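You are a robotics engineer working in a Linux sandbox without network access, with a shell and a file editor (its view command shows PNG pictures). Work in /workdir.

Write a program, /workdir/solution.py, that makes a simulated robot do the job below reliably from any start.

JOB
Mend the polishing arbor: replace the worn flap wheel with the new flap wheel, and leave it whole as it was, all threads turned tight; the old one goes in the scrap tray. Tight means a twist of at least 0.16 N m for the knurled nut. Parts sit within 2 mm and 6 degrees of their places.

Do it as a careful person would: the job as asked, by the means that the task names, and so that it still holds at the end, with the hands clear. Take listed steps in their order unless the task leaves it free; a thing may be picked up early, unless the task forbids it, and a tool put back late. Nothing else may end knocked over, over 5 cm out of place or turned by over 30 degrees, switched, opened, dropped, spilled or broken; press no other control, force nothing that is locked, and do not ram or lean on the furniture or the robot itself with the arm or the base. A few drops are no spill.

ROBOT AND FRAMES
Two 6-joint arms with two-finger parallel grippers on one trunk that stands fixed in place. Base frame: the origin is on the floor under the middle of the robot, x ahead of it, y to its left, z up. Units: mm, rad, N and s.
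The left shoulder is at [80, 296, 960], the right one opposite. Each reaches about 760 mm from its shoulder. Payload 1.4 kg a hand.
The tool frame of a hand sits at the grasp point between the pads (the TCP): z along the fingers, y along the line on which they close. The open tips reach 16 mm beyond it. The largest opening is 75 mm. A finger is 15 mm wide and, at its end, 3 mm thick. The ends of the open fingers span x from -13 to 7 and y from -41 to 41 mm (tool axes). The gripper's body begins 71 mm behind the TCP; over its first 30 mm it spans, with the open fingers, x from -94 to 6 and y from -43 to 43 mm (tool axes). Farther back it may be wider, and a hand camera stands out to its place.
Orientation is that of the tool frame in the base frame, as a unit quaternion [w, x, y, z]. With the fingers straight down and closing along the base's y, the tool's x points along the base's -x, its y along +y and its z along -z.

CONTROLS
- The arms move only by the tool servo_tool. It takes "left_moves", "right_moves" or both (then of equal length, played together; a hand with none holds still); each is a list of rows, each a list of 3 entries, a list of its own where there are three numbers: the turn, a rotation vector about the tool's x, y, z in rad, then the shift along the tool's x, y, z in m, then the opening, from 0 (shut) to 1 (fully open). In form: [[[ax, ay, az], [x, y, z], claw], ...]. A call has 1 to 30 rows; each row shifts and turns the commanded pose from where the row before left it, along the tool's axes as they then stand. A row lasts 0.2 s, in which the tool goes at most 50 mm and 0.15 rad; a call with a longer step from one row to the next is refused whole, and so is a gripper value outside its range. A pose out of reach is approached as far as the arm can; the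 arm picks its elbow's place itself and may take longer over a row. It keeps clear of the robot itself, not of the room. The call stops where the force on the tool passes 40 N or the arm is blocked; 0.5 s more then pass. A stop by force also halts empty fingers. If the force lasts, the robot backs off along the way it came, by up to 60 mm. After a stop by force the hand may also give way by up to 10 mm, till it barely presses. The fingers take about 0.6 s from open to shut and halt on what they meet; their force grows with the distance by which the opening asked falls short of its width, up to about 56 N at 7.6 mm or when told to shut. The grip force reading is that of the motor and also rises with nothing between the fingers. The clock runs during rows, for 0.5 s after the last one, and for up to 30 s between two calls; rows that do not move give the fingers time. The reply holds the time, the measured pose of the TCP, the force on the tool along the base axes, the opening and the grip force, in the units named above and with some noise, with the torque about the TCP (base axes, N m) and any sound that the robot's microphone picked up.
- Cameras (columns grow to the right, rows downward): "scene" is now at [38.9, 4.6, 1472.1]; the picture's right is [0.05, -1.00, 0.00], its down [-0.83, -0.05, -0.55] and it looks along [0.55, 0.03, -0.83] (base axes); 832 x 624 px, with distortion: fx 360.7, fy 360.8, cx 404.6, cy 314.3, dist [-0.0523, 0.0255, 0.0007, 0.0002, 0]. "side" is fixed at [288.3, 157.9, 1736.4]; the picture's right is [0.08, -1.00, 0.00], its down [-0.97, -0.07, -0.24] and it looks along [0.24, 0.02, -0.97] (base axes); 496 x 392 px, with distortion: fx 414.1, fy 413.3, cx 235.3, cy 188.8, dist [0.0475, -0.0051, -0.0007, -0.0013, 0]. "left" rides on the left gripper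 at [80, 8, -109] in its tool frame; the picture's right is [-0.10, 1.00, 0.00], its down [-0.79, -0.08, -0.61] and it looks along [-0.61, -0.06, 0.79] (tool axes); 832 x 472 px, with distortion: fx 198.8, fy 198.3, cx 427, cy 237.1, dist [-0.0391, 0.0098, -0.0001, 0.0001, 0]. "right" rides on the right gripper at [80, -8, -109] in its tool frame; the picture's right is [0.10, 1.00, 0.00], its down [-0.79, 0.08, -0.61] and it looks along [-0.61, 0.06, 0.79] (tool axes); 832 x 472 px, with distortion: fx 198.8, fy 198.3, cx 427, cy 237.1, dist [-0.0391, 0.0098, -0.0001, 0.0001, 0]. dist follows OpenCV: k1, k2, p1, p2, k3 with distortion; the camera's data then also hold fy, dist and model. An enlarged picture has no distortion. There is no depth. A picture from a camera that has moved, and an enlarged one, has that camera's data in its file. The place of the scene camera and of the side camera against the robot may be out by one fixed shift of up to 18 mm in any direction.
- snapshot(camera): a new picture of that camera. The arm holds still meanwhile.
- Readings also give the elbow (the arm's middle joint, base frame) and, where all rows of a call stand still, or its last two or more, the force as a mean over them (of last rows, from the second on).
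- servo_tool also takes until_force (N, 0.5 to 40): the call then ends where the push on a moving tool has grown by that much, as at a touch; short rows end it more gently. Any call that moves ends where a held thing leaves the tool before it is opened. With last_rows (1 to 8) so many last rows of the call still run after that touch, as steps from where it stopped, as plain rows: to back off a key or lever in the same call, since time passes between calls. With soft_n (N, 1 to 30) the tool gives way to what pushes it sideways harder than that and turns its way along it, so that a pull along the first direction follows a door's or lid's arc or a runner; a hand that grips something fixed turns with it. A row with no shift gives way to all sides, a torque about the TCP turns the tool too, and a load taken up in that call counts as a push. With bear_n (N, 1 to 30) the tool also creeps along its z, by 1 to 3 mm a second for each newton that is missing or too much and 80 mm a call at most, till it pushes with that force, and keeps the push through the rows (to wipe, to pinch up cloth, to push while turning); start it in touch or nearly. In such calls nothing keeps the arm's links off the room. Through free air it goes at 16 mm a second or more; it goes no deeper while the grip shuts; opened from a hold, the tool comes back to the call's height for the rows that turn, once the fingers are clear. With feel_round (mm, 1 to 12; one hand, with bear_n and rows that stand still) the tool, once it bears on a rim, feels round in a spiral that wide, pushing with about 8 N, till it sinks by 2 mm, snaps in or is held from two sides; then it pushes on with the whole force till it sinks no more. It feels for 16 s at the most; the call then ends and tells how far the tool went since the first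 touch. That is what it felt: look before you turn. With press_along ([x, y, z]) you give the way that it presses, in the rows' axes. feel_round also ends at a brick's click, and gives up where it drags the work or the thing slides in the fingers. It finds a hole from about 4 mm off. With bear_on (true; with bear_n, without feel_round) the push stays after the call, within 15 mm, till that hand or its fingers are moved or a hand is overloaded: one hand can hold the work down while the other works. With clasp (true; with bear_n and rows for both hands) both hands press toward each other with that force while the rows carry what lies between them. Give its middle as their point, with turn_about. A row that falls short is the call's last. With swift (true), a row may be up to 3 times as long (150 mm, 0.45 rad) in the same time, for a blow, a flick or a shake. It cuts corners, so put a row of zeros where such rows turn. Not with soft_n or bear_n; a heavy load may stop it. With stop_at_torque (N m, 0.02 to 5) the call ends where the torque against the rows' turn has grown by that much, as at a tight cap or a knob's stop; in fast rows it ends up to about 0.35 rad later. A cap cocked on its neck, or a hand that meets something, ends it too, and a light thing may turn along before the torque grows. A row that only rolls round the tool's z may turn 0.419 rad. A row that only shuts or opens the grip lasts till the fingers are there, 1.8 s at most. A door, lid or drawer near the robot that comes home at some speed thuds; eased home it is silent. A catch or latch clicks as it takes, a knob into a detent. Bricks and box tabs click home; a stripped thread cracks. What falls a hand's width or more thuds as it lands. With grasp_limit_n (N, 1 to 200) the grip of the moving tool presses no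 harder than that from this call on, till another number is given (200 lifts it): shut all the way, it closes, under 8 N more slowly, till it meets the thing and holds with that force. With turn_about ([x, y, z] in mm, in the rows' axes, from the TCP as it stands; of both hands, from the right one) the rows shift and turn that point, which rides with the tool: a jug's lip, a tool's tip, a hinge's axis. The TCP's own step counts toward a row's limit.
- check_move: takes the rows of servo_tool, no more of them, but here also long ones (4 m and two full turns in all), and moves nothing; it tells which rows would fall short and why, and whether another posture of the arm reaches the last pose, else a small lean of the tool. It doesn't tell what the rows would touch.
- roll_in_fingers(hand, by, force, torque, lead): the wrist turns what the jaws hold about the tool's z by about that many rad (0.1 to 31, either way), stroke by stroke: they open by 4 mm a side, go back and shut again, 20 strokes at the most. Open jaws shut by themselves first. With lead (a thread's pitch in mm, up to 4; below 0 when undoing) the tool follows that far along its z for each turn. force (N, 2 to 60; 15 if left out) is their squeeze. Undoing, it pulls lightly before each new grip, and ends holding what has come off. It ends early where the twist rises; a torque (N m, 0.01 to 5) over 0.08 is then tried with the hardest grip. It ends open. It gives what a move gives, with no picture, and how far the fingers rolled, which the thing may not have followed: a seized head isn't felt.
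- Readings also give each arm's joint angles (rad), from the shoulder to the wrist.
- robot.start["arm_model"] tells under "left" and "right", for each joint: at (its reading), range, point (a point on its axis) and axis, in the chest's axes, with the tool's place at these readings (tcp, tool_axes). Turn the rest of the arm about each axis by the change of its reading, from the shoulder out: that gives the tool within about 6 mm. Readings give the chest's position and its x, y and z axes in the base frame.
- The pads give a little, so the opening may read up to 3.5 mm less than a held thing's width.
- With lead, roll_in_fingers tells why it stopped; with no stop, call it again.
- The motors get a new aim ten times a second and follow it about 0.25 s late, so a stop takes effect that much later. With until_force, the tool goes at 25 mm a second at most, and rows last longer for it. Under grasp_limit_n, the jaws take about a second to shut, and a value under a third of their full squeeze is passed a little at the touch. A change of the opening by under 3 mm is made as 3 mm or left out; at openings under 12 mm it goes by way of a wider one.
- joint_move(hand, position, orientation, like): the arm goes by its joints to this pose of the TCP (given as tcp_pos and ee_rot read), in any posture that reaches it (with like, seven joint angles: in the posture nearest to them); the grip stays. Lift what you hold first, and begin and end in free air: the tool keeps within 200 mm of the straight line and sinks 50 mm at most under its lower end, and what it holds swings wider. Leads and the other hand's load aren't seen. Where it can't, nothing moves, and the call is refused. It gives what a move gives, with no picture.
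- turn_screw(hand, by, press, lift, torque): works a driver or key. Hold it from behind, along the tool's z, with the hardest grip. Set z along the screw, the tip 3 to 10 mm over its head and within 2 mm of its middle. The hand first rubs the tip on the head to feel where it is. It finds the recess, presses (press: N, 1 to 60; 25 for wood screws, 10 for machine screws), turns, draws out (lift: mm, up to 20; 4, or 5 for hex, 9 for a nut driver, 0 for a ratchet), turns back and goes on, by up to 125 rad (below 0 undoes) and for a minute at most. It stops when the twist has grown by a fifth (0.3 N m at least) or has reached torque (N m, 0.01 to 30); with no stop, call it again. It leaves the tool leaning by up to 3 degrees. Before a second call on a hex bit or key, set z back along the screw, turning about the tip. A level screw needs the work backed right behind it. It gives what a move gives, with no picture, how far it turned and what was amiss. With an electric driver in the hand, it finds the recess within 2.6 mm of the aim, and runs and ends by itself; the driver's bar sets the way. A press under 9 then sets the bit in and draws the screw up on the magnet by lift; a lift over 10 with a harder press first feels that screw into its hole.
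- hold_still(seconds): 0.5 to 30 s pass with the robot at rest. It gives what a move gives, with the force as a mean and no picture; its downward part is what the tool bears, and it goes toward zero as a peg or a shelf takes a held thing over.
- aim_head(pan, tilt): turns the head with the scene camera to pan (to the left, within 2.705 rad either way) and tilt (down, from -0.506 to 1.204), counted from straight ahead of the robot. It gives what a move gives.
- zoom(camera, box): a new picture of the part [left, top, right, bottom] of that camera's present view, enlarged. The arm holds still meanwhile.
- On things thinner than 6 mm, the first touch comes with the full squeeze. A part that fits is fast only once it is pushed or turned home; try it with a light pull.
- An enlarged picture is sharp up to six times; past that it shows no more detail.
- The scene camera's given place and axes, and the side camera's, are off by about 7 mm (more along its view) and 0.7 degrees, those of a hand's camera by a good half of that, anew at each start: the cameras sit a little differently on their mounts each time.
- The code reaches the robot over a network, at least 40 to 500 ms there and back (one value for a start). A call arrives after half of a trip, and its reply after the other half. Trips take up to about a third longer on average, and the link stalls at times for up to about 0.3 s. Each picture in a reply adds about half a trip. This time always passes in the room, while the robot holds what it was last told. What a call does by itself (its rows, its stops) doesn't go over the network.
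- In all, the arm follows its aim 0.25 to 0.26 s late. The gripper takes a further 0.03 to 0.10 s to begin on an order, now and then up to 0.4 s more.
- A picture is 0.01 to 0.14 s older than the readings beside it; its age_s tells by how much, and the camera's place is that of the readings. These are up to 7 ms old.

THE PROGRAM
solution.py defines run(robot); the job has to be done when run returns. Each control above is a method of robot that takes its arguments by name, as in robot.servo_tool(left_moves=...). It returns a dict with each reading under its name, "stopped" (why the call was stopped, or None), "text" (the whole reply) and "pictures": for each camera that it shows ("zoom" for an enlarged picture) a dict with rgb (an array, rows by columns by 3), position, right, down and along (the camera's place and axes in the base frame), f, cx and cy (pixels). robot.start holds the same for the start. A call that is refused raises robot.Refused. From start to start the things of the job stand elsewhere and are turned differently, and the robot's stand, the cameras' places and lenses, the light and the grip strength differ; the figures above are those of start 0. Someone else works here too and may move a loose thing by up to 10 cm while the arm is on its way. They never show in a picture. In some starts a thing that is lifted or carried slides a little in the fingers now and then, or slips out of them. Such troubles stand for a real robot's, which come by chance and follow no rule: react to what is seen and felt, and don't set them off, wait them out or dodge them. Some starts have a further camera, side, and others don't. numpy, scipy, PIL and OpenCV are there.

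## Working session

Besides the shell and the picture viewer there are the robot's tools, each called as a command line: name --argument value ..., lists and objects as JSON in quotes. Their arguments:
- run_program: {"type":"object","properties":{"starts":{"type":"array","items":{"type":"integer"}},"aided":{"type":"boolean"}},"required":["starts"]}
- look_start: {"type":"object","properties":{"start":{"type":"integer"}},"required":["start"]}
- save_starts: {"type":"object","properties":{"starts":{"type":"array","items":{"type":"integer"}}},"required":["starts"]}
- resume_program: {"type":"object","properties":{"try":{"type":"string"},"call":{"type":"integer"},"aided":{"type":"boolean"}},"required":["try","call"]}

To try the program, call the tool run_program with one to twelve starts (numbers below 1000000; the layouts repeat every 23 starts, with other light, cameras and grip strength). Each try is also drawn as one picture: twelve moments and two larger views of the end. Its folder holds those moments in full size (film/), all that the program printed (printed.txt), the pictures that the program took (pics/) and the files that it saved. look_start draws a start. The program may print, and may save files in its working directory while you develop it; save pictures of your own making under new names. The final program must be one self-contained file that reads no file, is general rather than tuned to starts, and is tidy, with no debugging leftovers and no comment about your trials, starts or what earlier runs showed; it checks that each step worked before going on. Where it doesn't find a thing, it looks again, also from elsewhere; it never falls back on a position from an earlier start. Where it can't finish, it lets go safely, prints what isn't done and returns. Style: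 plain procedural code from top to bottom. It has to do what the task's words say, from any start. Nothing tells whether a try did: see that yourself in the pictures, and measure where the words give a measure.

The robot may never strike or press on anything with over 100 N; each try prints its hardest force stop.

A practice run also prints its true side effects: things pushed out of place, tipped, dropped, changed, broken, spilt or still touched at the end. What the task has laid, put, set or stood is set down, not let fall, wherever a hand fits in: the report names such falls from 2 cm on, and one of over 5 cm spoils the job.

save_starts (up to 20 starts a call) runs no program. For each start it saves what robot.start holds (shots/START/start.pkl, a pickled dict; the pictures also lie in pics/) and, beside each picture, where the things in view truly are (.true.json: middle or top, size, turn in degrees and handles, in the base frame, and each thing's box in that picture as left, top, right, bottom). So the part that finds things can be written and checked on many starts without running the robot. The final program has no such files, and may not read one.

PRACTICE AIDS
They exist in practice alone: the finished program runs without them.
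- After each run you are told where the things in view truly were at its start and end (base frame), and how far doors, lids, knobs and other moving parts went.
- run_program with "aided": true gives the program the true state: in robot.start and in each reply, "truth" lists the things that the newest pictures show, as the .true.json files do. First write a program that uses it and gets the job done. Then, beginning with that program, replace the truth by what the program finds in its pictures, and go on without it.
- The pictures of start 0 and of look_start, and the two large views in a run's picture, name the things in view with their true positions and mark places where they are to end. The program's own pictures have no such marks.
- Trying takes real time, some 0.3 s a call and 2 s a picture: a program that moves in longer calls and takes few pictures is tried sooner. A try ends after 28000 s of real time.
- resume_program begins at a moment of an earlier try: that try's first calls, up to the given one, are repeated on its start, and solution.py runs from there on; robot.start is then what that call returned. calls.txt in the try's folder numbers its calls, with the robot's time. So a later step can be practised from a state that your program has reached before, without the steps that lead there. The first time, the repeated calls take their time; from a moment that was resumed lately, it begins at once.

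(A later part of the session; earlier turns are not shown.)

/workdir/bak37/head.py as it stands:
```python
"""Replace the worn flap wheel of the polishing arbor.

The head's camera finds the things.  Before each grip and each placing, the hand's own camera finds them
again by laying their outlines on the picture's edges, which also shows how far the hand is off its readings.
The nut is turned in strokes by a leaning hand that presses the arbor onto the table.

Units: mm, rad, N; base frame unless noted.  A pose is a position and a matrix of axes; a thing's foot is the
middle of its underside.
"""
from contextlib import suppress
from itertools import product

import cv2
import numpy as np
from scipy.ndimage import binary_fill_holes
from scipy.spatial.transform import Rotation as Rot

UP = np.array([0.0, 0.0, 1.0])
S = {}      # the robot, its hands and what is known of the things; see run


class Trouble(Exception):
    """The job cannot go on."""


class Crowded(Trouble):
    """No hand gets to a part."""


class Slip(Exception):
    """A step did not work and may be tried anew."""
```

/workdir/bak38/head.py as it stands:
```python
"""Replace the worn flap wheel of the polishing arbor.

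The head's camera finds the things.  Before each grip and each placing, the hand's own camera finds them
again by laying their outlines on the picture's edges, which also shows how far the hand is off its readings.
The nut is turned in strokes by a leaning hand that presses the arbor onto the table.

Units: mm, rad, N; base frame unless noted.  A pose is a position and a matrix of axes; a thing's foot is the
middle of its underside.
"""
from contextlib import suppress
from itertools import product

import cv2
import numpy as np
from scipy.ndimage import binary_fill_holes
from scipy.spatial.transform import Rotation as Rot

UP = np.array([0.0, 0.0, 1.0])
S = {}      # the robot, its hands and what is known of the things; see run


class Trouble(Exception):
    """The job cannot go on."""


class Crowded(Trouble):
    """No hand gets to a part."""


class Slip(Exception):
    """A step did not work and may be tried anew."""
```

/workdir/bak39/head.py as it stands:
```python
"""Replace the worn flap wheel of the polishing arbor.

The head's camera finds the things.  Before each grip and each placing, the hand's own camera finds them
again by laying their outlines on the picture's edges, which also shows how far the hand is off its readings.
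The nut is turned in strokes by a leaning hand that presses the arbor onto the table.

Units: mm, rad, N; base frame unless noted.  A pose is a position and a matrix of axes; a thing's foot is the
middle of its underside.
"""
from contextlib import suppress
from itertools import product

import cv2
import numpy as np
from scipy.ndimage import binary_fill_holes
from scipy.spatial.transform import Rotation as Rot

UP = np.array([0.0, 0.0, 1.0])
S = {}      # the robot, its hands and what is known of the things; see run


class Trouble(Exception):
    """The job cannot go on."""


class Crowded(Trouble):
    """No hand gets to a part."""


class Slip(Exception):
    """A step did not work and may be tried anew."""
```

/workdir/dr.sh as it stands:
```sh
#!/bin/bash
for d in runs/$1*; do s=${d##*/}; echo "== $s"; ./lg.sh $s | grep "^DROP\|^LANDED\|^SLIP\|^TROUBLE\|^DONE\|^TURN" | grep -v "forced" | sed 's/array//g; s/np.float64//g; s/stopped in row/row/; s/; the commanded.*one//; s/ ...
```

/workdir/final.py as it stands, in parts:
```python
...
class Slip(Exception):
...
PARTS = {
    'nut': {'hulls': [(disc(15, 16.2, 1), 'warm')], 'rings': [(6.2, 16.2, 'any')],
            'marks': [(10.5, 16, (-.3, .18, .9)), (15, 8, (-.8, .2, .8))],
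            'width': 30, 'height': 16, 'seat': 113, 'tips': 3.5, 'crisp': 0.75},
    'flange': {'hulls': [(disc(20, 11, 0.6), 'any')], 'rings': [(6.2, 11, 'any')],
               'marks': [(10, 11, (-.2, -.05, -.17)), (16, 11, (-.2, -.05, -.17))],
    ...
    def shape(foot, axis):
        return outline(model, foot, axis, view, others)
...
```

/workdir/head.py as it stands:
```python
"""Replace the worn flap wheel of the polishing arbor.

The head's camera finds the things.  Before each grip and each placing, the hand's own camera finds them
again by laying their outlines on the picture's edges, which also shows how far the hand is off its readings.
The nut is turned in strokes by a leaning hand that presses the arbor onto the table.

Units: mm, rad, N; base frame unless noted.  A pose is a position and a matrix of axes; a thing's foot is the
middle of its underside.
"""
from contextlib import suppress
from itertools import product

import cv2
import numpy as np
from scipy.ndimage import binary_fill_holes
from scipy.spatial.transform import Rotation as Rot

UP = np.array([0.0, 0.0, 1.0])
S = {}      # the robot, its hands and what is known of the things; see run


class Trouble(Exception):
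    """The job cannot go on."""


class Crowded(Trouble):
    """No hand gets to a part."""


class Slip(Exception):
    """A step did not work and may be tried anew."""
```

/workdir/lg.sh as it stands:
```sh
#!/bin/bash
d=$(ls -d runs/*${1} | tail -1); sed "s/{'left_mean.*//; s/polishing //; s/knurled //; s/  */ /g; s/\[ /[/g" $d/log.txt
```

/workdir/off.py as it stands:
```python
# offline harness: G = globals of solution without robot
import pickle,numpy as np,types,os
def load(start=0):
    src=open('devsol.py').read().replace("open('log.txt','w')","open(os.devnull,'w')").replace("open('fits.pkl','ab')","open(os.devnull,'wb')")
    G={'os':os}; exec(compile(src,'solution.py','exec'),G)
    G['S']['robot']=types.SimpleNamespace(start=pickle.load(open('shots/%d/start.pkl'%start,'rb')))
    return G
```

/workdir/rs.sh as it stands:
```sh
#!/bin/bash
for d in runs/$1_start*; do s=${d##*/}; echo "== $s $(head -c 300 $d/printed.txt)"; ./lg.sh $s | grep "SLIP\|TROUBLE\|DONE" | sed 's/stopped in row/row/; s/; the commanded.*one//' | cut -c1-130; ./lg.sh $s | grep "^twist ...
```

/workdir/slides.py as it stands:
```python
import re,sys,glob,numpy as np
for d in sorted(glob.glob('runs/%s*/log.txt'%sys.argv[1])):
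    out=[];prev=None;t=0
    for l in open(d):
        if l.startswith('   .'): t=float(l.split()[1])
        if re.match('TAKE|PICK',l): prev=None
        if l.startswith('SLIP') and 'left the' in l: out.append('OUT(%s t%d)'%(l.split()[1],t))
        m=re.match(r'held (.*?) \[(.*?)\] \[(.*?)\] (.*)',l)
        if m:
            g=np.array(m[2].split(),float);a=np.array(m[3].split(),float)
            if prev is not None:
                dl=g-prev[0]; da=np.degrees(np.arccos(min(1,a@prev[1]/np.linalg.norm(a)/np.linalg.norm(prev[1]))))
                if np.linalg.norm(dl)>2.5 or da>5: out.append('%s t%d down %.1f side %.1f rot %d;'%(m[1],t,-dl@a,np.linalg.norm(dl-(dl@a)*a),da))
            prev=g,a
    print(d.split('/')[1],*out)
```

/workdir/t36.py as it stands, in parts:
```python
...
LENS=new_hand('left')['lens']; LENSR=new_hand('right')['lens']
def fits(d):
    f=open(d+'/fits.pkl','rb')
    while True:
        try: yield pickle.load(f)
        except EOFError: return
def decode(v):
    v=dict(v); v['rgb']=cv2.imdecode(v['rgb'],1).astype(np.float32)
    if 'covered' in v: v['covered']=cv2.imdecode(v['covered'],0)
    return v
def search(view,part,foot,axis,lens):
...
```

run_program --starts '[255,312,313,314,315,316,317,318]'

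```text
start 255: the program ran to its end; ended at 1135 s after 526 calls; force stops 0; side effects: none; picture: runs/044_start255/film.png
truly, at the start (base frame, mm): polishing arbor middle [527.0, 174.0, 804.0], turned -69.0 degrees; new flap wheel middle [409.0, 75.0, 755.0], turned 91.0 degrees; fleece wheel middle [527.0, 174.0, 832.0], turned -69.0 degrees; arbor flange middle [527.0, 174.0, 847.0], turned -69.0 degrees; knurled nut middle [527.0, 174.0, 861.0], turned -69.0 degrees; worn flap wheel middle [527.0, 174.0, 807.0], turned -69.0 degrees; scrap tray top [435.0, -210.0, 744.0], turned -90.0 degrees; polishing compound bar middle [375.0, 480.0, 750.0], turned -79.0 degrees; scrap tray middle [435.0, -210.0, 757.0], turned -90.0 degrees; small flap wheel middle [455.0, -360.0, 750.0], turned -103.0 degrees
truly, at the end (base frame, mm): polishing arbor middle [526.0, 175.0, 804.0], turned -68.0 degrees; new flap wheel middle [526.0, 174.0, 807.0], turned 99.0 degrees; fleece wheel middle [526.0, 174.0, 832.0], turned -68.0 degrees; arbor flange middle [526.0, 174.0, 847.0], turned -68.0 degrees; knurled nut middle [526.0, 175.0, 861.0], turned 41.0 degrees; worn flap wheel middle [443.0, -210.0, 759.0], turned -127.0 degrees; scrap tray top [435.0, -210.0, 744.0], turned -90.0 degrees; polishing compound bar middle [375.0, 480.0, 750.0], turned -79.0 degrees; small flap wheel middle [455.0, -360.0, 750.0], turned -103.0 degrees; scrap tray middle [435.0, -210.0, 757.0], turned -90.0 degrees

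start 312: the program ran to its end; ended at 944 s after 509 calls; force stops 0; side effects: none; picture: runs/044_start312/film.png
truly, at the start (base frame, mm): polishing arbor middle [447.0, 213.0, 804.0], turned -68.0 degrees; new flap wheel middle [618.0, 301.0, 755.0], turned -27.0 degrees; fleece wheel middle [447.0, 213.0, 832.0], turned -68.0 degrees; arbor flange middle [447.0, 213.0, 847.0], turned -68.0 degrees; knurled nut middle [447.0, 213.0, 861.0], turned -68.0 degrees; worn flap wheel middle [447.0, 213.0, 807.0], turned -68.0 degrees; scrap tray top [535.0, -210.0, 744.0], turned -90.0 degrees; polishing compound bar middle [475.0, 480.0, 750.0], turned -79.0 degrees; scrap tray middle [535.0, -210.0, 757.0], turned -90.0 degrees
truly, at the end (base frame, mm): polishing arbor middle [448.0, 214.0, 804.0], turned -70.0 degrees; new flap wheel middle [449.0, 213.0, 807.0], turned -41.0 degrees; fleece wheel middle [448.0, 213.0, 832.0], turned -70.0 degrees; arbor flange middle [448.0, 213.0, 847.0], turned -70.0 degrees; knurled nut middle [448.0, 214.0, 861.0], turned 49.0 degrees; worn flap wheel middle [541.0, -213.0, 759.0], turned -145.0 degrees; scrap tray top [535.0, -210.0, 744.0], turned -90.0 degrees; polishing compound bar middle [475.0, 480.0, 750.0], turned -79.0 degrees; small flap wheel middle [555.0, -360.0, 750.0], turned -103.0 degrees

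start 313: the program ran to its end; ended at 918 s after 498 calls; force stops 0; side effects: none; picture: runs/044_start313/film.png
truly, at the start (base frame, mm): polishing arbor middle [372.0, 151.0, 804.0], turned -73.0 degrees; new flap wheel middle [556.0, 475.0, 755.0], turned -12.0 degrees; fleece wheel middle [372.0, 151.0, 832.0], turned -73.0 degrees; arbor flange middle [372.0, 151.0, 847.0], turned -73.0 degrees; knurled nut middle [372.0, 151.0, 861.0], turned -73.0 degrees; worn flap wheel middle [372.0, 151.0, 807.0], turned -73.0 degrees; scrap tray top [435.0, -160.0, 744.0], turned -90.0 degrees; scrap tray middle [435.0, -160.0, 757.0], turned -90.0 degrees; polishing compound bar middle [375.0, 530.0, 750.0], turned -79.0 degrees; small flap wheel middle [455.0, -310.0, 750.0], turned -103.0 degrees
truly, at the end (base frame, mm): polishing arbor middle [373.0, 151.0, 804.0], turned -74.0 degrees; new flap wheel middle [373.0, 151.0, 807.0], turned -50.0 degrees; fleece wheel middle [373.0, 151.0, 832.0], turned -76.0 degrees; arbor flange middle [373.0, 151.0, 847.0], turned -74.0 degrees; knurled nut middle [373.0, 151.0, 861.0], turned 51.0 degrees; worn flap wheel middle [444.0, -156.0, 759.0], turned -107.0 degrees; scrap tray top [435.0, -160.0, 744.0], turned -90.0 degrees; polishing compound bar middle [375.0, 530.0, 750.0], turned -79.0 degrees; small flap wheel middle [455.0, -310.0, 750.0], turned -103.0 degrees

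start 314: the program ran to its end; ended at 941 s after 506 calls; force stops 0; side effects: none; picture: runs/044_start314/film.png
truly, at the start (base frame, mm): polishing arbor middle [449.0, 169.0, 804.0], turned -161.0 degrees; new flap wheel middle [555.0, 316.0, 755.0], turned 120.0 degrees; fleece wheel middle [449.0, 169.0, 832.0], turned -161.0 degrees; arbor flange middle [449.0, 169.0, 847.0], turned -161.0 degrees; knurled nut middle [449.0, 169.0, 861.0], turned -161.0 degrees; worn flap wheel middle [449.0, 169.0, 807.0], turned -161.0 degrees; scrap tray top [535.0, -210.0, 744.0], turned -90.0 degrees; polishing compound bar middle [475.0, 480.0, 750.0], turned -79.0 degrees; scrap tray middle [535.0, -210.0, 757.0], turned -90.0 degrees
truly, at the end (base frame, mm): polishing arbor middle [449.0, 170.0, 804.0], turned -163.0 degrees; new flap wheel middle [449.0, 170.0, 807.0], turned 96.0 degrees; fleece wheel middle [449.0, 170.0, 832.0], turned -163.0 degrees; arbor flange middle [449.0, 170.0, 847.0], turned -163.0 degrees; knurled nut middle [449.0, 170.0, 861.0], turned -40.0 degrees; worn flap wheel middle [540.0, -209.0, 759.0], turned 147.0 degrees; scrap tray top [535.0, -210.0, 744.0], turned -90.0 degrees; polishing compound bar middle [475.0, 480.0, 750.0], turned -79.0 degrees

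start 315: the program ran to its end; ended at 1018 s after 486 calls; force stops 0; side effects: none; picture: runs/044_start315/film.png
truly, at the start (base frame, mm): polishing arbor middle [427.0, 203.0, 804.0], turned -51.0 degrees; new flap wheel middle [357.0, 375.0, 755.0], turned -53.0 degrees; fleece wheel middle [427.0, 203.0, 832.0], turned -51.0 degrees; arbor flange middle [427.0, 203.0, 847.0], turned -51.0 degrees; knurled nut middle [427.0, 203.0, 861.0], turned -51.0 degrees; worn flap wheel middle [427.0, 203.0, 807.0], turned -51.0 degrees; scrap tray top [435.0, -160.0, 744.0], turned -90.0 degrees; small flap wheel middle [455.0, -310.0, 750.0], turned -103.0 degrees; scrap tray middle [435.0, -160.0, 757.0], turned -90.0 degrees; polishing compound bar middle [375.0, 530.0, 750.0], turned -79.0 degrees; leaflet middle [656.0, 252.0, 873.0], turned -84.0 degrees; felt pad middle [485.0, -720.0, 746.0], turned -90.0 degrees
truly, at the end (base frame, mm): polishing arbor middle [428.0, 204.0, 804.0], turned -54.0 degrees; new flap wheel middle [428.0, 204.0, 807.0], turned -84.0 degrees; fleece wheel middle [428.0, 203.0, 832.0], turned -62.0 degrees; arbor flange middle [428.0, 204.0, 847.0], turned -62.0 degrees; knurled nut middle [428.0, 204.0, 861.0], turned 78.0 degrees; worn flap wheel middle [442.0, -161.0, 759.0], turned -100.0 degrees; scrap tray top [435.0, -160.0, 744.0], turned -90.0 degrees; polishing compound bar middle [375.0, 530.0, 750.0], turned -79.0 degrees; small flap wheel middle [455.0, -310.0, 750.0], turned -103.0 degrees

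start 316: the program ran to its end; ended at 1135 s after 524 calls; force stops 0; side effects: none; picture: runs/044_start316/film.png
truly, at the start (base frame, mm): polishing arbor middle [496.0, 192.0, 804.0], turned -54.0 degrees; new flap wheel middle [387.0, 275.0, 755.0], turned -43.0 degrees; fleece wheel middle [496.0, 192.0, 832.0], turned -54.0 degrees; arbor flange middle [496.0, 192.0, 847.0], turned -54.0 degrees; knurled nut middle [496.0, 192.0, 861.0], turned -54.0 degrees; worn flap wheel middle [496.0, 192.0, 807.0], turned -54.0 degrees; scrap tray top [435.0, -260.0, 744.0], turned -90.0 degrees; polishing compound bar middle [375.0, 430.0, 750.0], turned -79.0 degrees; scrap tray middle [435.0, -260.0, 757.0], turned -90.0 degrees; leaflet middle [704.0, 168.0, 873.0], turned -82.0 degrees
truly, at the end (base frame, mm): polishing arbor middle [496.0, 191.0, 804.0], turned -54.0 degrees; new flap wheel middle [497.0, 191.0, 807.0], turned -61.0 degrees; fleece wheel middle [496.0, 192.0, 832.0], turned -54.0 degrees; arbor flange middle [496.0, 192.0, 847.0], turned -54.0 degrees; knurled nut middle [496.0, 191.0, 861.0], turned 61.0 degrees; worn flap wheel middle [448.0, -261.0, 759.0], turned -101.0 degrees; scrap tray top [435.0, -260.0, 744.0], turned -90.0 degrees; polishing compound bar middle [375.0, 430.0, 750.0], turned -79.0 degrees; small flap wheel middle [455.0, -410.0, 750.0], turned -103.0 degrees; scrap tray middle [435.0, -260.0, 757.0], turned -90.0 degrees

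start 317: the program ran to its end; ended at 844 s after 475 calls; force stops 0; side effects: none; picture: runs/044_start317/film.png
truly, at the start (base frame, mm): polishing arbor middle [393.0, 178.0, 804.0], turned -91.0 degrees; new flap wheel middle [454.0, 401.0, 755.0], turned 26.0 degrees; fleece wheel middle [393.0, 178.0, 832.0], turned -91.0 degrees; arbor flange middle [393.0, 178.0, 847.0], turned -91.0 degrees; knurled nut middle [393.0, 178.0, 861.0], turned -91.0 degrees; worn flap wheel middle [393.0, 178.0, 807.0], turned -91.0 degrees; scrap tray top [398.0, 18.0, 744.0], turned 24.0 degrees; small flap wheel middle [455.0, -360.0, 750.0], turned -103.0 degrees; polishing compound bar middle [375.0, 480.0, 750.0], turned -79.0 degrees; scrap tray middle [398.0, 18.0, 757.0], turned 24.0 degrees
truly, at the end (base frame, mm): polishing arbor middle [393.0, 178.0, 804.0], turned -90.0 degrees; new flap wheel middle [394.0, 178.0, 807.0], turned -17.0 degrees; fleece wheel middle [393.0, 178.0, 832.0], turned -90.0 degrees; arbor flange middle [393.0, 178.0, 847.0], turned -90.0 degrees; knurled nut middle [393.0, 178.0, 861.0], turned 159.0 degrees; worn flap wheel middle [396.0, 18.0, 759.0], turned -109.0 degrees; scrap tray top [398.0, 18.0, 744.0], turned 24.0 degrees; polishing compound bar middle [375.0, 480.0, 750.0], turned -79.0 degrees; small flap wheel middle [455.0, -360.0, 750.0], turned -103.0 degrees

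start 318: the program ran to its end; ended at 1127 s after 540 calls; force stops 0; side effects: none; picture: runs/044_start318/film.png
truly, at the start (base frame, mm): polishing arbor middle [488.0, 42.0, 804.0], turned -114.0 degrees; new flap wheel middle [460.0, 219.0, 755.0], turned -6.0 degrees; fleece wheel middle [488.0, 42.0, 832.0], turned -114.0 degrees; arbor flange middle [488.0, 42.0, 847.0], turned -114.0 degrees; knurled nut middle [488.0, 42.0, 861.0], turned -114.0 degrees; worn flap wheel middle [488.0, 42.0, 807.0], turned -114.0 degrees; scrap tray top [485.0, -260.0, 744.0], turned -90.0 degrees; scrap tray middle [485.0, -260.0, 757.0], turned -90.0 degrees; polishing compound bar middle [425.0, 430.0, 750.0], turned -79.0 degrees
truly, at the end (base frame, mm): polishing arbor middle [488.0, 43.0, 804.0], turned -116.0 degrees; new flap wheel middle [488.0, 43.0, 807.0], turned -28.0 degrees; fleece wheel middle [488.0, 43.0, 832.0], turned -115.0 degrees; arbor flange middle [488.0, 43.0, 847.0], turned -120.0 degrees; knurled nut middle [488.0, 43.0, 861.0], turned -133.0 degrees; worn flap wheel middle [475.0, -268.0, 759.0], turned -146.0 degrees; scrap tray top [485.0, -260.0, 744.0], turned -90.0 degrees; polishing compound bar middle [425.0, 430.0, 750.0], turned -79.0 degrees; small flap wheel middle [505.0, -410.0, 750.0], turned -103.0 degrees; scrap tray middle [485.0, -260.0, 757.0], turned -90.0 degrees
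```

```bash
cd /workdir; ./rs.sh 044; for d in runs/044_start*; do echo $d $(grep "^FORCED\|^clear" $d/log.txt | awk '{printf "%s:%s ", $1=="clear"?"c":$3, $1=="clear"?int($2):""}'); done; python3 slides.py 044 | cut -c1-250
```

```text
== 044_start255 
DONE t 1127.3
0.19 0.18 0.16 0.21 0.29 0.29 dragged 0.64
== 044_start312 
SLIP worn wheel the worn wheel does not lie as it seemed t 407.0
DONE t 939.0
0.24 0.24 0.23 0.28 0.24 0.26 dragged 0.495
== 044_start313 
DONE t 913.4
0.13 0.23 0.25 0.24 0.23 0.32 dragged 0.342
== 044_start314 
DONE t 936.3
0.16 0.21 0.23 0.24 0.25 0.34 dragged 0.586
== 044_start315 
DONE t 1009.2
0.19 0.24 0.28 0.22 0.24 0.33 dragged 0.559
== 044_start316 
DONE t 1126.3
0.07 0.16 0.27 0.2 0.27 0.29 dragged 0.504
== 044_start317 
DONE t 840.2
0.03 0.03 0.17 0.27 0.3 0.29 dragged 0.443
== 044_start318 
SLIP nut row 7 (left hand): the held thing left the tool t 342.7
DONE t 1119.3
0.04 0.19 0.2 0.26 0.27 0.25 dragged 0.509
runs/044_start255 c:11 c:10 c:15 worn: c:-5 c:14 new: fleece:
runs/044_start312 c:13 c:13 c:16 worn: c:-4 c:13 new: fleece:
runs/044_start313 c:14 c:13 c:15 worn: c:-4 c:14 new: fleece:
runs/044_start314 c:13 c:14 c:16 worn: c:-6 c:14 new: fleece:
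runs/044_start315 c:13 c:11 c:15 worn: c:-5 c:15 new: fleece:
runs/044_start316 c:14 c:12 c:13 worn: c:-2 c:16 new: fleece:
runs/044_start317 c:15 c:13 c:16 worn: c:-5 c:16 new: fleece:
runs/044_start318 c:10 c:11 c:14 worn: c:-3 c:15 new: fleece:
044_start255 flange t390 down 1.4 side 2.6 rot 0; worn wheel t474 down 17.4 side 0.4 rot 0; new wheel t588 down 17.2 side 0.5 rot 0; fleece wheel t657 down 9.6 side 0.1 rot 0;
044_start312 worn wheel t381 down 19.8 side 2.5 rot 0; worn wheel t452 down 2.3 side 1.1 rot 1; new wheel t495 down 18.0 side 1.3 rot 0; fleece wheel t547 down 12.3 side 4.3 rot 0;
044_start313 worn wheel t389 down 19.5 side 1.1 rot 1; new wheel t469 down 18.0 side 1.1 rot 0; fleece wheel t523 down 10.1 side 0.5 rot 0;
044_start314 worn wheel t392 down 20.3 side 3.1 rot 1; worn wheel t394 down -1.0 side 2.5 rot 1; worn wheel t399 down 1.7 side 3.0 rot 0; worn wheel t432 down 9.6 side 12.3 rot 2; worn wheel t439 down -7.0 side 7.2 rot 0; new wheel t475 down 16.3 sid
044_start315 worn wheel t434 down 18.3 side 0.5 rot 0; worn wheel t484 down 2.2 side 4.4 rot 1; new wheel t532 down 17.1 side 0.1 rot 0; fleece wheel t600 down 9.3 side 0.5 rot 0;
044_start316 worn wheel t456 down 15.5 side 0.9 rot 0; new wheel t550 down 17.9 side 0.5 rot 0; fleece wheel t650 down 9.6 side 0.1 rot 0;
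044_start317 worn wheel t378 down 19.9 side 1.6 rot 0; worn wheel t380 down -1.3 side 2.4 rot 0; worn wheel t383 down 4.0 side 7.2 rot 1; new wheel t414 down 18.8 side 1.3 rot 0; fleece wheel t474 down 10.2 side 0.3 rot 0; flange t516 down 2.4 side 4
044_start318 OUT(nut t342) worn wheel t454 down 15.6 side 1.6 rot 1; worn wheel t502 down 12.1 side 8.7 rot 25; new wheel t550 down 17.3 side 1.5 rot 0; fleece wheel t644 down 10.0 side 0.6 rot 0; flange t709 down 3.1 side 5.1 rot 0; flange t712 down
```

```bash
cd /workdir && cat vf.py; for s in 314 318 317; do echo == $s; awk '/fit#/{f=$1; n++} /^held worn/{print f,n,$0} /^held/{n=0} /^PICK|^PUT|^TAKE/{n=0; print}' runs/044_start$s/log.txt | grep -A12 "TAKE worn" | cut -c1-130; done
```

```text
# python3 vf.py run cols size n n n  (n: fit number; append r for raw)
import sys
from dbg import *
exec(open('head.py').read());exec(open('vis.py').read())
def fits(run):
    out=[];f=open(glob.glob('runs/*%s/fits.pkl'%run)[-1],'rb')
    while True:
        try: out.append(pickle.load(f))
        except EOFError: return out
def dec(v):
    v=dict(v); v['rgb']=cv2.imdecode(v['rgb'],1).astype(np.float32)
    if 'covered' in v: v['covered']=cv2.imdecode(v['covered'],0)
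    return v
if __name__=='__main__':
    F=fits(sys.argv[1]); ims=[]
    for a in sys.argv[4:]:
        v,model,args,found=F[int(a.rstrip('r'))]; v=dec(v)
        rows,p=outline(model,found[0],found[1],v,args[-1])[:2]
        if a.endswith('r'): v['covered']=v.get('covered',0)*0; im=overlay(dict(globals(),edge_offsets=lambda *x:(np.zeros(len(rows)),np.zeros(len(rows)),0,np.ones(len(rows),bool))),v,rows[[i for k in (0,1) for i in (project(v,rows[:,0])[:,k].argmin(),project(v,rows[:,0])[:,k].argmax())]*1+[0]*(len(rows)-4)],p,3)
        else: im=overlay(globals(),v,rows,p,3)
        cv2.putText(im,a,(5,30),0,1,(0,255,255),2); ims.append(im)
    tile(ims,int(sys.argv[2]),'v/a.png',int(sys.argv[3]))
== 314
TAKE worn wheel t 367.1
fit#156 46 held worn wheel [ 4.12 -0.02 25.44] [-0.44 -0.01 -0.9 ] 0.46
fit#164 8 held worn wheel [ 9.8   0.14 45.17] [-0.42 -0.01 -0.91] 0.495
fit#166 2 held worn wheel [ 9.66  0.74 45.19] [-0.41 -0.   -0.91] 0.501
fit#172 6 held worn wheel [11.26 -0.28 43.32] [-0.43 -0.   -0.9 ] 0.495
fit#174 2 held worn wheel [ 9.32  0.35 46.07] [-0.42 -0.01 -0.91] 0.497
PUT worn wheel [404.17 -80.29 741.51] t 406.7
PICK right worn wheel (np.float64(0.5681265166829006), 0.44) t 406.7
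fit#180 6 held worn wheel [ 2.74  0.32 21.1 ] [-0.43 -0.01 -0.9 ] 0.579
fit#222 42 held worn wheel [-4.76 -1.31 34.71] [-0.39  0.   -0.92] 0.459
fit#224 2 held worn wheel [-0.97 -0.   25.48] [-0.39  0.01 -0.92] 0.498
PUT worn wheel [ 546.12 -210.52  737.26] t 447.2
PICK left new wheel (np.float64(0.03786611506503258), 0.44) t 447.2
== 318
TAKE worn wheel t 426.3
fit#157 46 held worn wheel [ 4.26 -0.09 25.21] [-0.42 -0.   -0.91] 0.489
fit#165 8 held worn wheel [11.88 -0.38 38.84] [-0.4   0.   -0.92] 0.567
fit#167 2 held worn wheel [11.9  -0.37 38.97] [-0.4   0.   -0.92] 0.579
fit#169 2 held worn wheel [11.85 -0.36 38.84] [-0.4   0.   -0.92] 0.597
fit#171 2 held worn wheel [11.92 -0.36 38.71] [-0.4   0.   -0.92] 0.554
PUT worn wheel [ 359.03 -133.07  746.89] t 469.8
PICK right worn wheel (np.float64(0.5095708865607237), 0.44) t 469.8
fit#179 8 held worn wheel [ 5.58  0.08 21.5 ] [-0.42 -0.   -0.91] 0.492
fit#185 6 held worn wheel [ 5.14  0.23 21.92] [-0.42 -0.   -0.91] 0.51
fit#227 42 held worn wheel [ 9.22 -5.3  35.15] [-0.76  0.08 -0.65] 0.395
PUT worn wheel [ 501.2  -262.2   736.36] t 514.2
PICK left new wheel (np.float64(-0.21208973356858749), 0.44) t 514.2
== 317
TAKE worn wheel t 353.1
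fit#159 46 held worn wheel [ 4.29 -0.11 23.67] [-0.43  0.01 -0.9 ] 0.424
fit#167 8 held worn wheel [11.24 -0.45 42.37] [-0.42 -0.   -0.91] 0.528
fit#169 2 held worn wheel [12.71  0.26 40.2 ] [-0.43 -0.01 -0.91] 0.59
fit#171 2 held worn wheel [12.45  0.32 40.56] [-0.42 -0.02 -0.91] 0.548
fit#175 4 held worn wheel [ 7.57 -0.9  47.08] [-0.4   0.   -0.92] 0.531
PUT worn wheel [396.73   8.39 742.21] t 390.8
PICK left new wheel (np.float64(0.3961429308937478), 0.44) t 390.8
PUT ON new wheel t 414.0
PICK left fleece wheel (np.float64(-0.7223754990266162), 0.44) t 444.1
PUT ON fleece wheel t 474.9
PICK left flange (np.float64(0.010456592857056694), 0.44) t 499.8
PUT ON flange t 516.1
```

```bash
cd /workdir && grep "fit#\(18[6-9]\|19[0-3]\|22[0-7]\)" runs/044_start318/log.txt | cut -c1-130 | head -8; python3 vf.py 044_start318 3 420 185 187 187r && cp v/a.png v/b.png && python3 vf.py 044_start314 3 420 182 182r 224 && cp v/a.png v/c.png && python3 vf.py 044_start317 3 420 173 175 175r && python3 -c "
import cv2,numpy as np
cv2.imwrite('v/a.png',np.vstack([cv2.imread('v/%s.png'%k) for k in 'bca']))"
```

```text
   fit#186 [ 487.83 -252.06  802.69] -> [ 488.94 -252.74  802.21] [-0.01  0.6 ] 0.447
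   fit#187 [ 488.94 -252.74  802.21] -> [ 489.03 -252.67  802.14] [-0.04  0.51] 0.429
   fit#188 [ 490.45 -250.98  803.42] -> [ 490.74 -251.37  800.87] [-1.62 -0.25] 0.372
   fit#189 [ 490.74 -251.37  800.87] -> [ 489.76 -252.12  801.61] [-0.44 -0.24] 0.392
   fit#190 [ 485.15 -253.17  802.32] -> [ 491.83 -250.43  801.93] [8.51 1.87] 0.335
   fit#191 [ 491.83 -250.43  801.93] -> [ 491.63 -250.54  801.99] [8.72 1.63] 0.384
   fit#192 [ 487.83 -252.06  790.69] -> [ 497.74 -252.38  796.67] [-1.4  -0.74] 0.311
   fit#193 [ 497.74 -252.38  796.67] -> [ 500.14 -250.59  796.32] [-4.23 -3.15] 0.358
```

View /workdir/v/a.png

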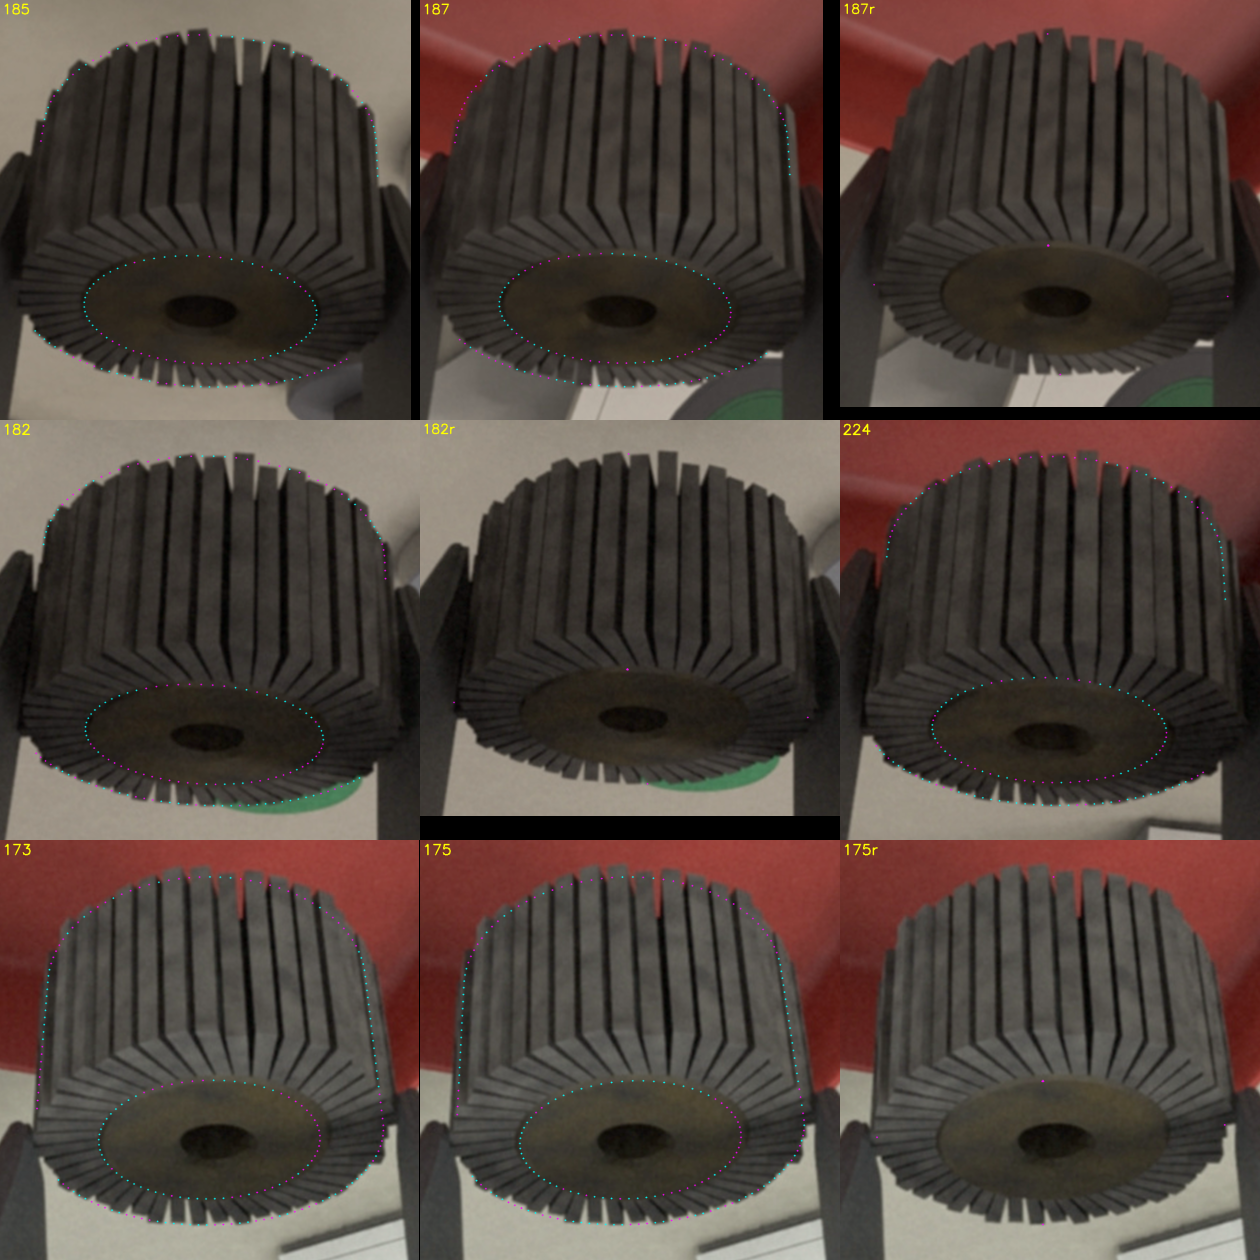

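```bash
cd /workdir && cp final.py solution.py && cat > t42.py <<'EOF'
from t36 import *
def shrunk(view,k):
    if k==1: return view
    h,w=view['rgb'].shape[:2]; size=(int(w/k),int(h/k))
    rgb=cv2.resize(view['rgb'],None,fx=1/k,fy=1/k,interpolation=cv2.INTER_AREA)
    return dict(view,rgb=cv2.GaussianBlur(rgb,(0,0),0.7),f=view['f']/k,centre=(view['centre']+.5)/k-.5,covered=cv2.resize(view['covered'],None,fx=1/k,fy=1/k,interpolation=cv2.INTER_AREA))
P=PARTS['worn wheel']; P2=dict(P,rings=P['rings']+[(5.1,30,'dark')])
VAR=[(1,P2),(2,P),(2,P2),(3,P2)]
def views(d):
    last=None;hands={};h='l';out=[]
    for l in open(d+'/log.txt'):
        if l.startswith('   .'): h=l.split()[2]
        m=re.match(r'   fit#(\d+)',l)
        if m: hands[int(m[1])]=h
    for k,(v,model,args,found) in enumerate(fits(d)):
        if args[2:4]==(9,7) and model['hulls']==P['hulls']:
            key=v['rgb'].tobytes()[-3000:]
            if key!=last: out.append((d,k,v,args,hands[k]))
            last=key
    return out
def one(a):
    cv2.setNumThreads(1)
    d,k,v,args,h=a
    return d,k,[search(shrunk(decode(v),s),p,args[0],args[1],LENS if h=='l' else LENSR)[0] for s,p in VAR]
if __name__=='__main__':
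    V=sum([views(d) for d in sorted(glob.glob('runs/044_*'))],[]); print(len(V))
    with Pool(2) as p: R=p.map(one,V,1)
    pickle.dump(R,open('held2.pkl','wb'))
EOF
time python3 t42.py; cat > t43.py <<'EOF'
import pickle,numpy as np
np.set_printoptions(precision=2,suppress=True,linewidth=200)
R=pickle.load(open('held2.pkl','rb'))
for v in range(len(R[0][2])):
    best=[];marg=[];rows=[]
    for d,k,Fs in R:
        F=Fs[v]; s=(F[:,6]+F[:,7])/2; b=s.argmax(); m=F[:,:3]+15*F[:,3:6]
        far=(np.linalg.norm(m-m[b],axis=1)>7)|(F[:,3:6]@F[b,3:6]<0.985)
        best.append(s[b]); marg.append(s[b]-s[far].max()); rows.append((d[14:],k,F[b,:6],s[far].max()))
    print('variant',v,'best',np.percentile(best,[0,5,25,50]),'margin',np.percentile(marg,[0,5,25,50]),'second',np.percentile([r[3] for r in rows],[50,95,100]))
    for i in np.argsort(marg)[:3]: print('    ',*rows[i][:3],round(best[i],2),round(marg[i],2))
EOF
python3 t43.py
```

```text
61
variant 0 best [0.42 0.45 0.5  0.56] margin [0.   0.06 0.1  0.15] second [0.39 0.46 0.49]
     315 185 [ 4.07 -6.11 27.7  -0.61  0.07 -0.79] 0.5 0.0
     314 115 [ 5.97  1.2  17.47 -0.43  0.01 -0.9 ] 0.42 0.01
     318 116 [ 2.5  -0.6  36.71 -0.42  0.   -0.91] 0.44 0.04
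variant 1 best [0.6  0.63 0.67 0.72] margin [0.02 0.09 0.16 0.2 ] second [0.51 0.59 0.6 ]
     314 223 [ 0.9   0.78 26.53 -0.42 -0.01 -0.91] 0.6 0.02
     314 173 [12.67  1.71 35.98 -0.41 -0.04 -0.91] 0.66 0.08
     314 181 [ 2.14  1.07 25.01 -0.43 -0.01 -0.9 ] 0.69 0.08
variant 2 best [0.57 0.58 0.68 0.72] margin [0.04 0.1  0.18 0.25] second [0.46 0.56 0.58]
     314 115 [ 6.47  1.36 16.92 -0.44  0.01 -0.9 ] 0.58 0.04
     314 223 [ 0.39  0.98 27.23 -0.41  0.   -0.91] 0.64 0.06
     315 115 [ 6.43  4.72 24.26 -0.43  0.02 -0.9 ] 0.58 0.06
variant 3 best [0.62 0.66 0.79 0.84] margin [0.02 0.12 0.23 0.32] second [0.52 0.65 0.72]
     314 115 [ 6.59  1.11 16.73 -0.44 -0.02 -0.9 ] 0.62 0.02
     314 223 [ 0.07  0.82 27.59 -0.41 -0.   -0.91] 0.7 0.07
     316 115 [ 1.01  1.97 29.05 -0.44 -0.02 -0.9 ] 0.7 0.1
real	4m18.622s
user	8m26.676s
sys	0m0.282s
```

```bash
cd /workdir && ./lg.sh 044_start312 | grep -B24 -A3 "^SLIP" | cut -c1-150; grep -h "^SLIP" runs/03[128]*/log.txt | sed 's/ t [0-9.]*$//; s/row [0-9]*//' | sort | uniq -c
```

```text
clear 13.908
 fit#167 [448.61 214.33 878.99] -> [448.66 214.32 878.96] [-0.79 0.26] 0.608
 fit#168 [448.66 214.32 878.96] -> [448.67 214.31 878.96] [-0.8 0.27] 0.618
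held worn wheel [15.64 0.06 40.39] [-0.4 0. -0.92] 0.593
 . 388.3 l [412.8 -29.9 834.1] lag [0.9 0.8 5.2] [-0.4 -0.3 0.6] w 54.5 F [1.4 -0.3 2.1] M [0.06 0.05 0.04] 
 fit#169 [413.87 -30.87 790.81] -> [413.73 -30.77 790.49] [1.14 -0.46] 0.566
 fit#170 [413.73 -30.77 790.49] -> [413.72 -30.77 790.48] [1.17 -0.48] 0.556
held worn wheel [15.94 0.03 40.62] [-0.41 0.01 -0.91] 0.528
 . 390.2 l [412.3 -29.2 795.3] lag [0.5 -0.2 6. ] [-0.3 -0.2 0. ] w 54.5 F [1.6 -0.9 1.4] M [0.02 0.1 -0.01] 
 . 391.5 l [415. -29.4 784.4] lag [2. -2.2 12.9] [-0.2 -0.5 0.1] w 54.5 F [0.3 0.7 4.7] M [0.21 0.13 0.04] 
 . 392.6 l [413.6 -27.6 784.9] lag [-3.5 2.2 -2.6] [0.4 0.5 0. ] w 54.5 F [-3.5 1.7 -0.7] M [-0.02 0.01 0.02] 
 . 393.7 l [413.6 -27.7 784.9] lag [-3.5 2.1 -2.6] [0.4 0.5 0. ] w 74.5 F [-1.9 1.2 -0.2] M [0.01 0. -0.01] 
 . 395.4 l [415.7 -29.3 846.6] lag [-2.5 1. -11. ] [0.8 0.8 0. ] w 74.5 F [-0.1 -0.4 -1.6] M [-0.04 -0.04 -0.04] 
PUT worn wheel [416.5 -30.44 740.8 ] t 395.4
PICK right worn wheel (np.float64(0.6471125194860347), 0.44) t 395.4
 . 396.3 r [228.8 -472. 1040.9] lag [-0.5 -0.1 -0.6] [-0. 0.1 -0.1] w 75.1 F [-0.1 0.5 0.2] M [0.02 0.01 0.02] 
 . 397.8 l [419.9 -32. 955.9] lag [1.6 -1.9 -0.7] [-0.1 -0.2 0. ] w 74.5 F [-3.4 3. -2.4] M [-0.06 -0.07 -0.02] 
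 . 401.1 l [232.9 470.7 1040.7] lag [0.2 -0.2 -2.3] [0.1 -0.2 0.1] w 74.5 F [-1.9 -2. -2.9] M [0.02 -0.03 0.06] 
 . 402.0 l [232.7 471. 1040.7] lag [-0.2 0.3 0. ] [0.2 0.2 0. ] w 74.5 F [-0.2 0.2 -0.1] M [-0.01 0. -0.01] 
 . 407.0 r [414.2 -32.1 817. ] lag [-1.2 -3.9 2. ] [-0.1 -0.1 -0.8] w 75.1 F [-5.4 -4.1 0.6] M [0.02 -0.01 -0.04] 
fingers right [-0.26 2.91 1.29] 0.944
sight [36. 48. 0.] 0.482
 fit#171 [452.61 17.5 740.57] -> [458.47 29.57 745.93] [-1.32 -4.57] 0.455
 fit#172 [458.47 29.57 745.93] -> [458.33 29.46 746.5 ] [-2.05 -5.07] 0.496
SLIP worn wheel the worn wheel does not lie as it seemed t 407.0
 . 409.4 r [415.1 -31.6 817.7] lag [0.9 0.5 0.7] [0. -0.1 -0. ] w 75.1 F [1.4 1.3 0.1] M [-0.04 -0.01 -0.03] 
 . 410.3 r [415. -31.6 817.7] lag [0.8 0.5 0.7] [0. -0.1 -0. ] w 75.1 F [1.5 1.2 0.3] M [-0.02 0.01 -0.01] 
 . 412.0 r [416.6 -32.2 951.8] lag [0.7 -1.3 -9.4] [-0.5 0.9 0. ] w 75.1 F [0.5 -0.4 -2.5] M [0.05 -0.03 0.06] 
      1 SLIP flange stopped in  (left hand): the held thing left the tool; the commanded pose is now the measured one
      4 SLIP new wheel a thing is not where it was
      1 SLIP new wheel stopped in  (left hand): the held thing left the tool; the commanded pose is now the measured one
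     18 SLIP new wheel the new wheel does not go onto the shaft
      2 SLIP nut a thing is not where it was
      4 SLIP nut stopped in  (left hand): the held thing left the tool; the commanded pose is now the measured one
      1 SLIP worn wheel a thing is not where it was
      1 SLIP worn wheel stopped in  (right hand): the held thing left the tool; the commanded pose is now the measured one
      1 SLIP worn wheel the worn wheel does not lie as it seemed
```

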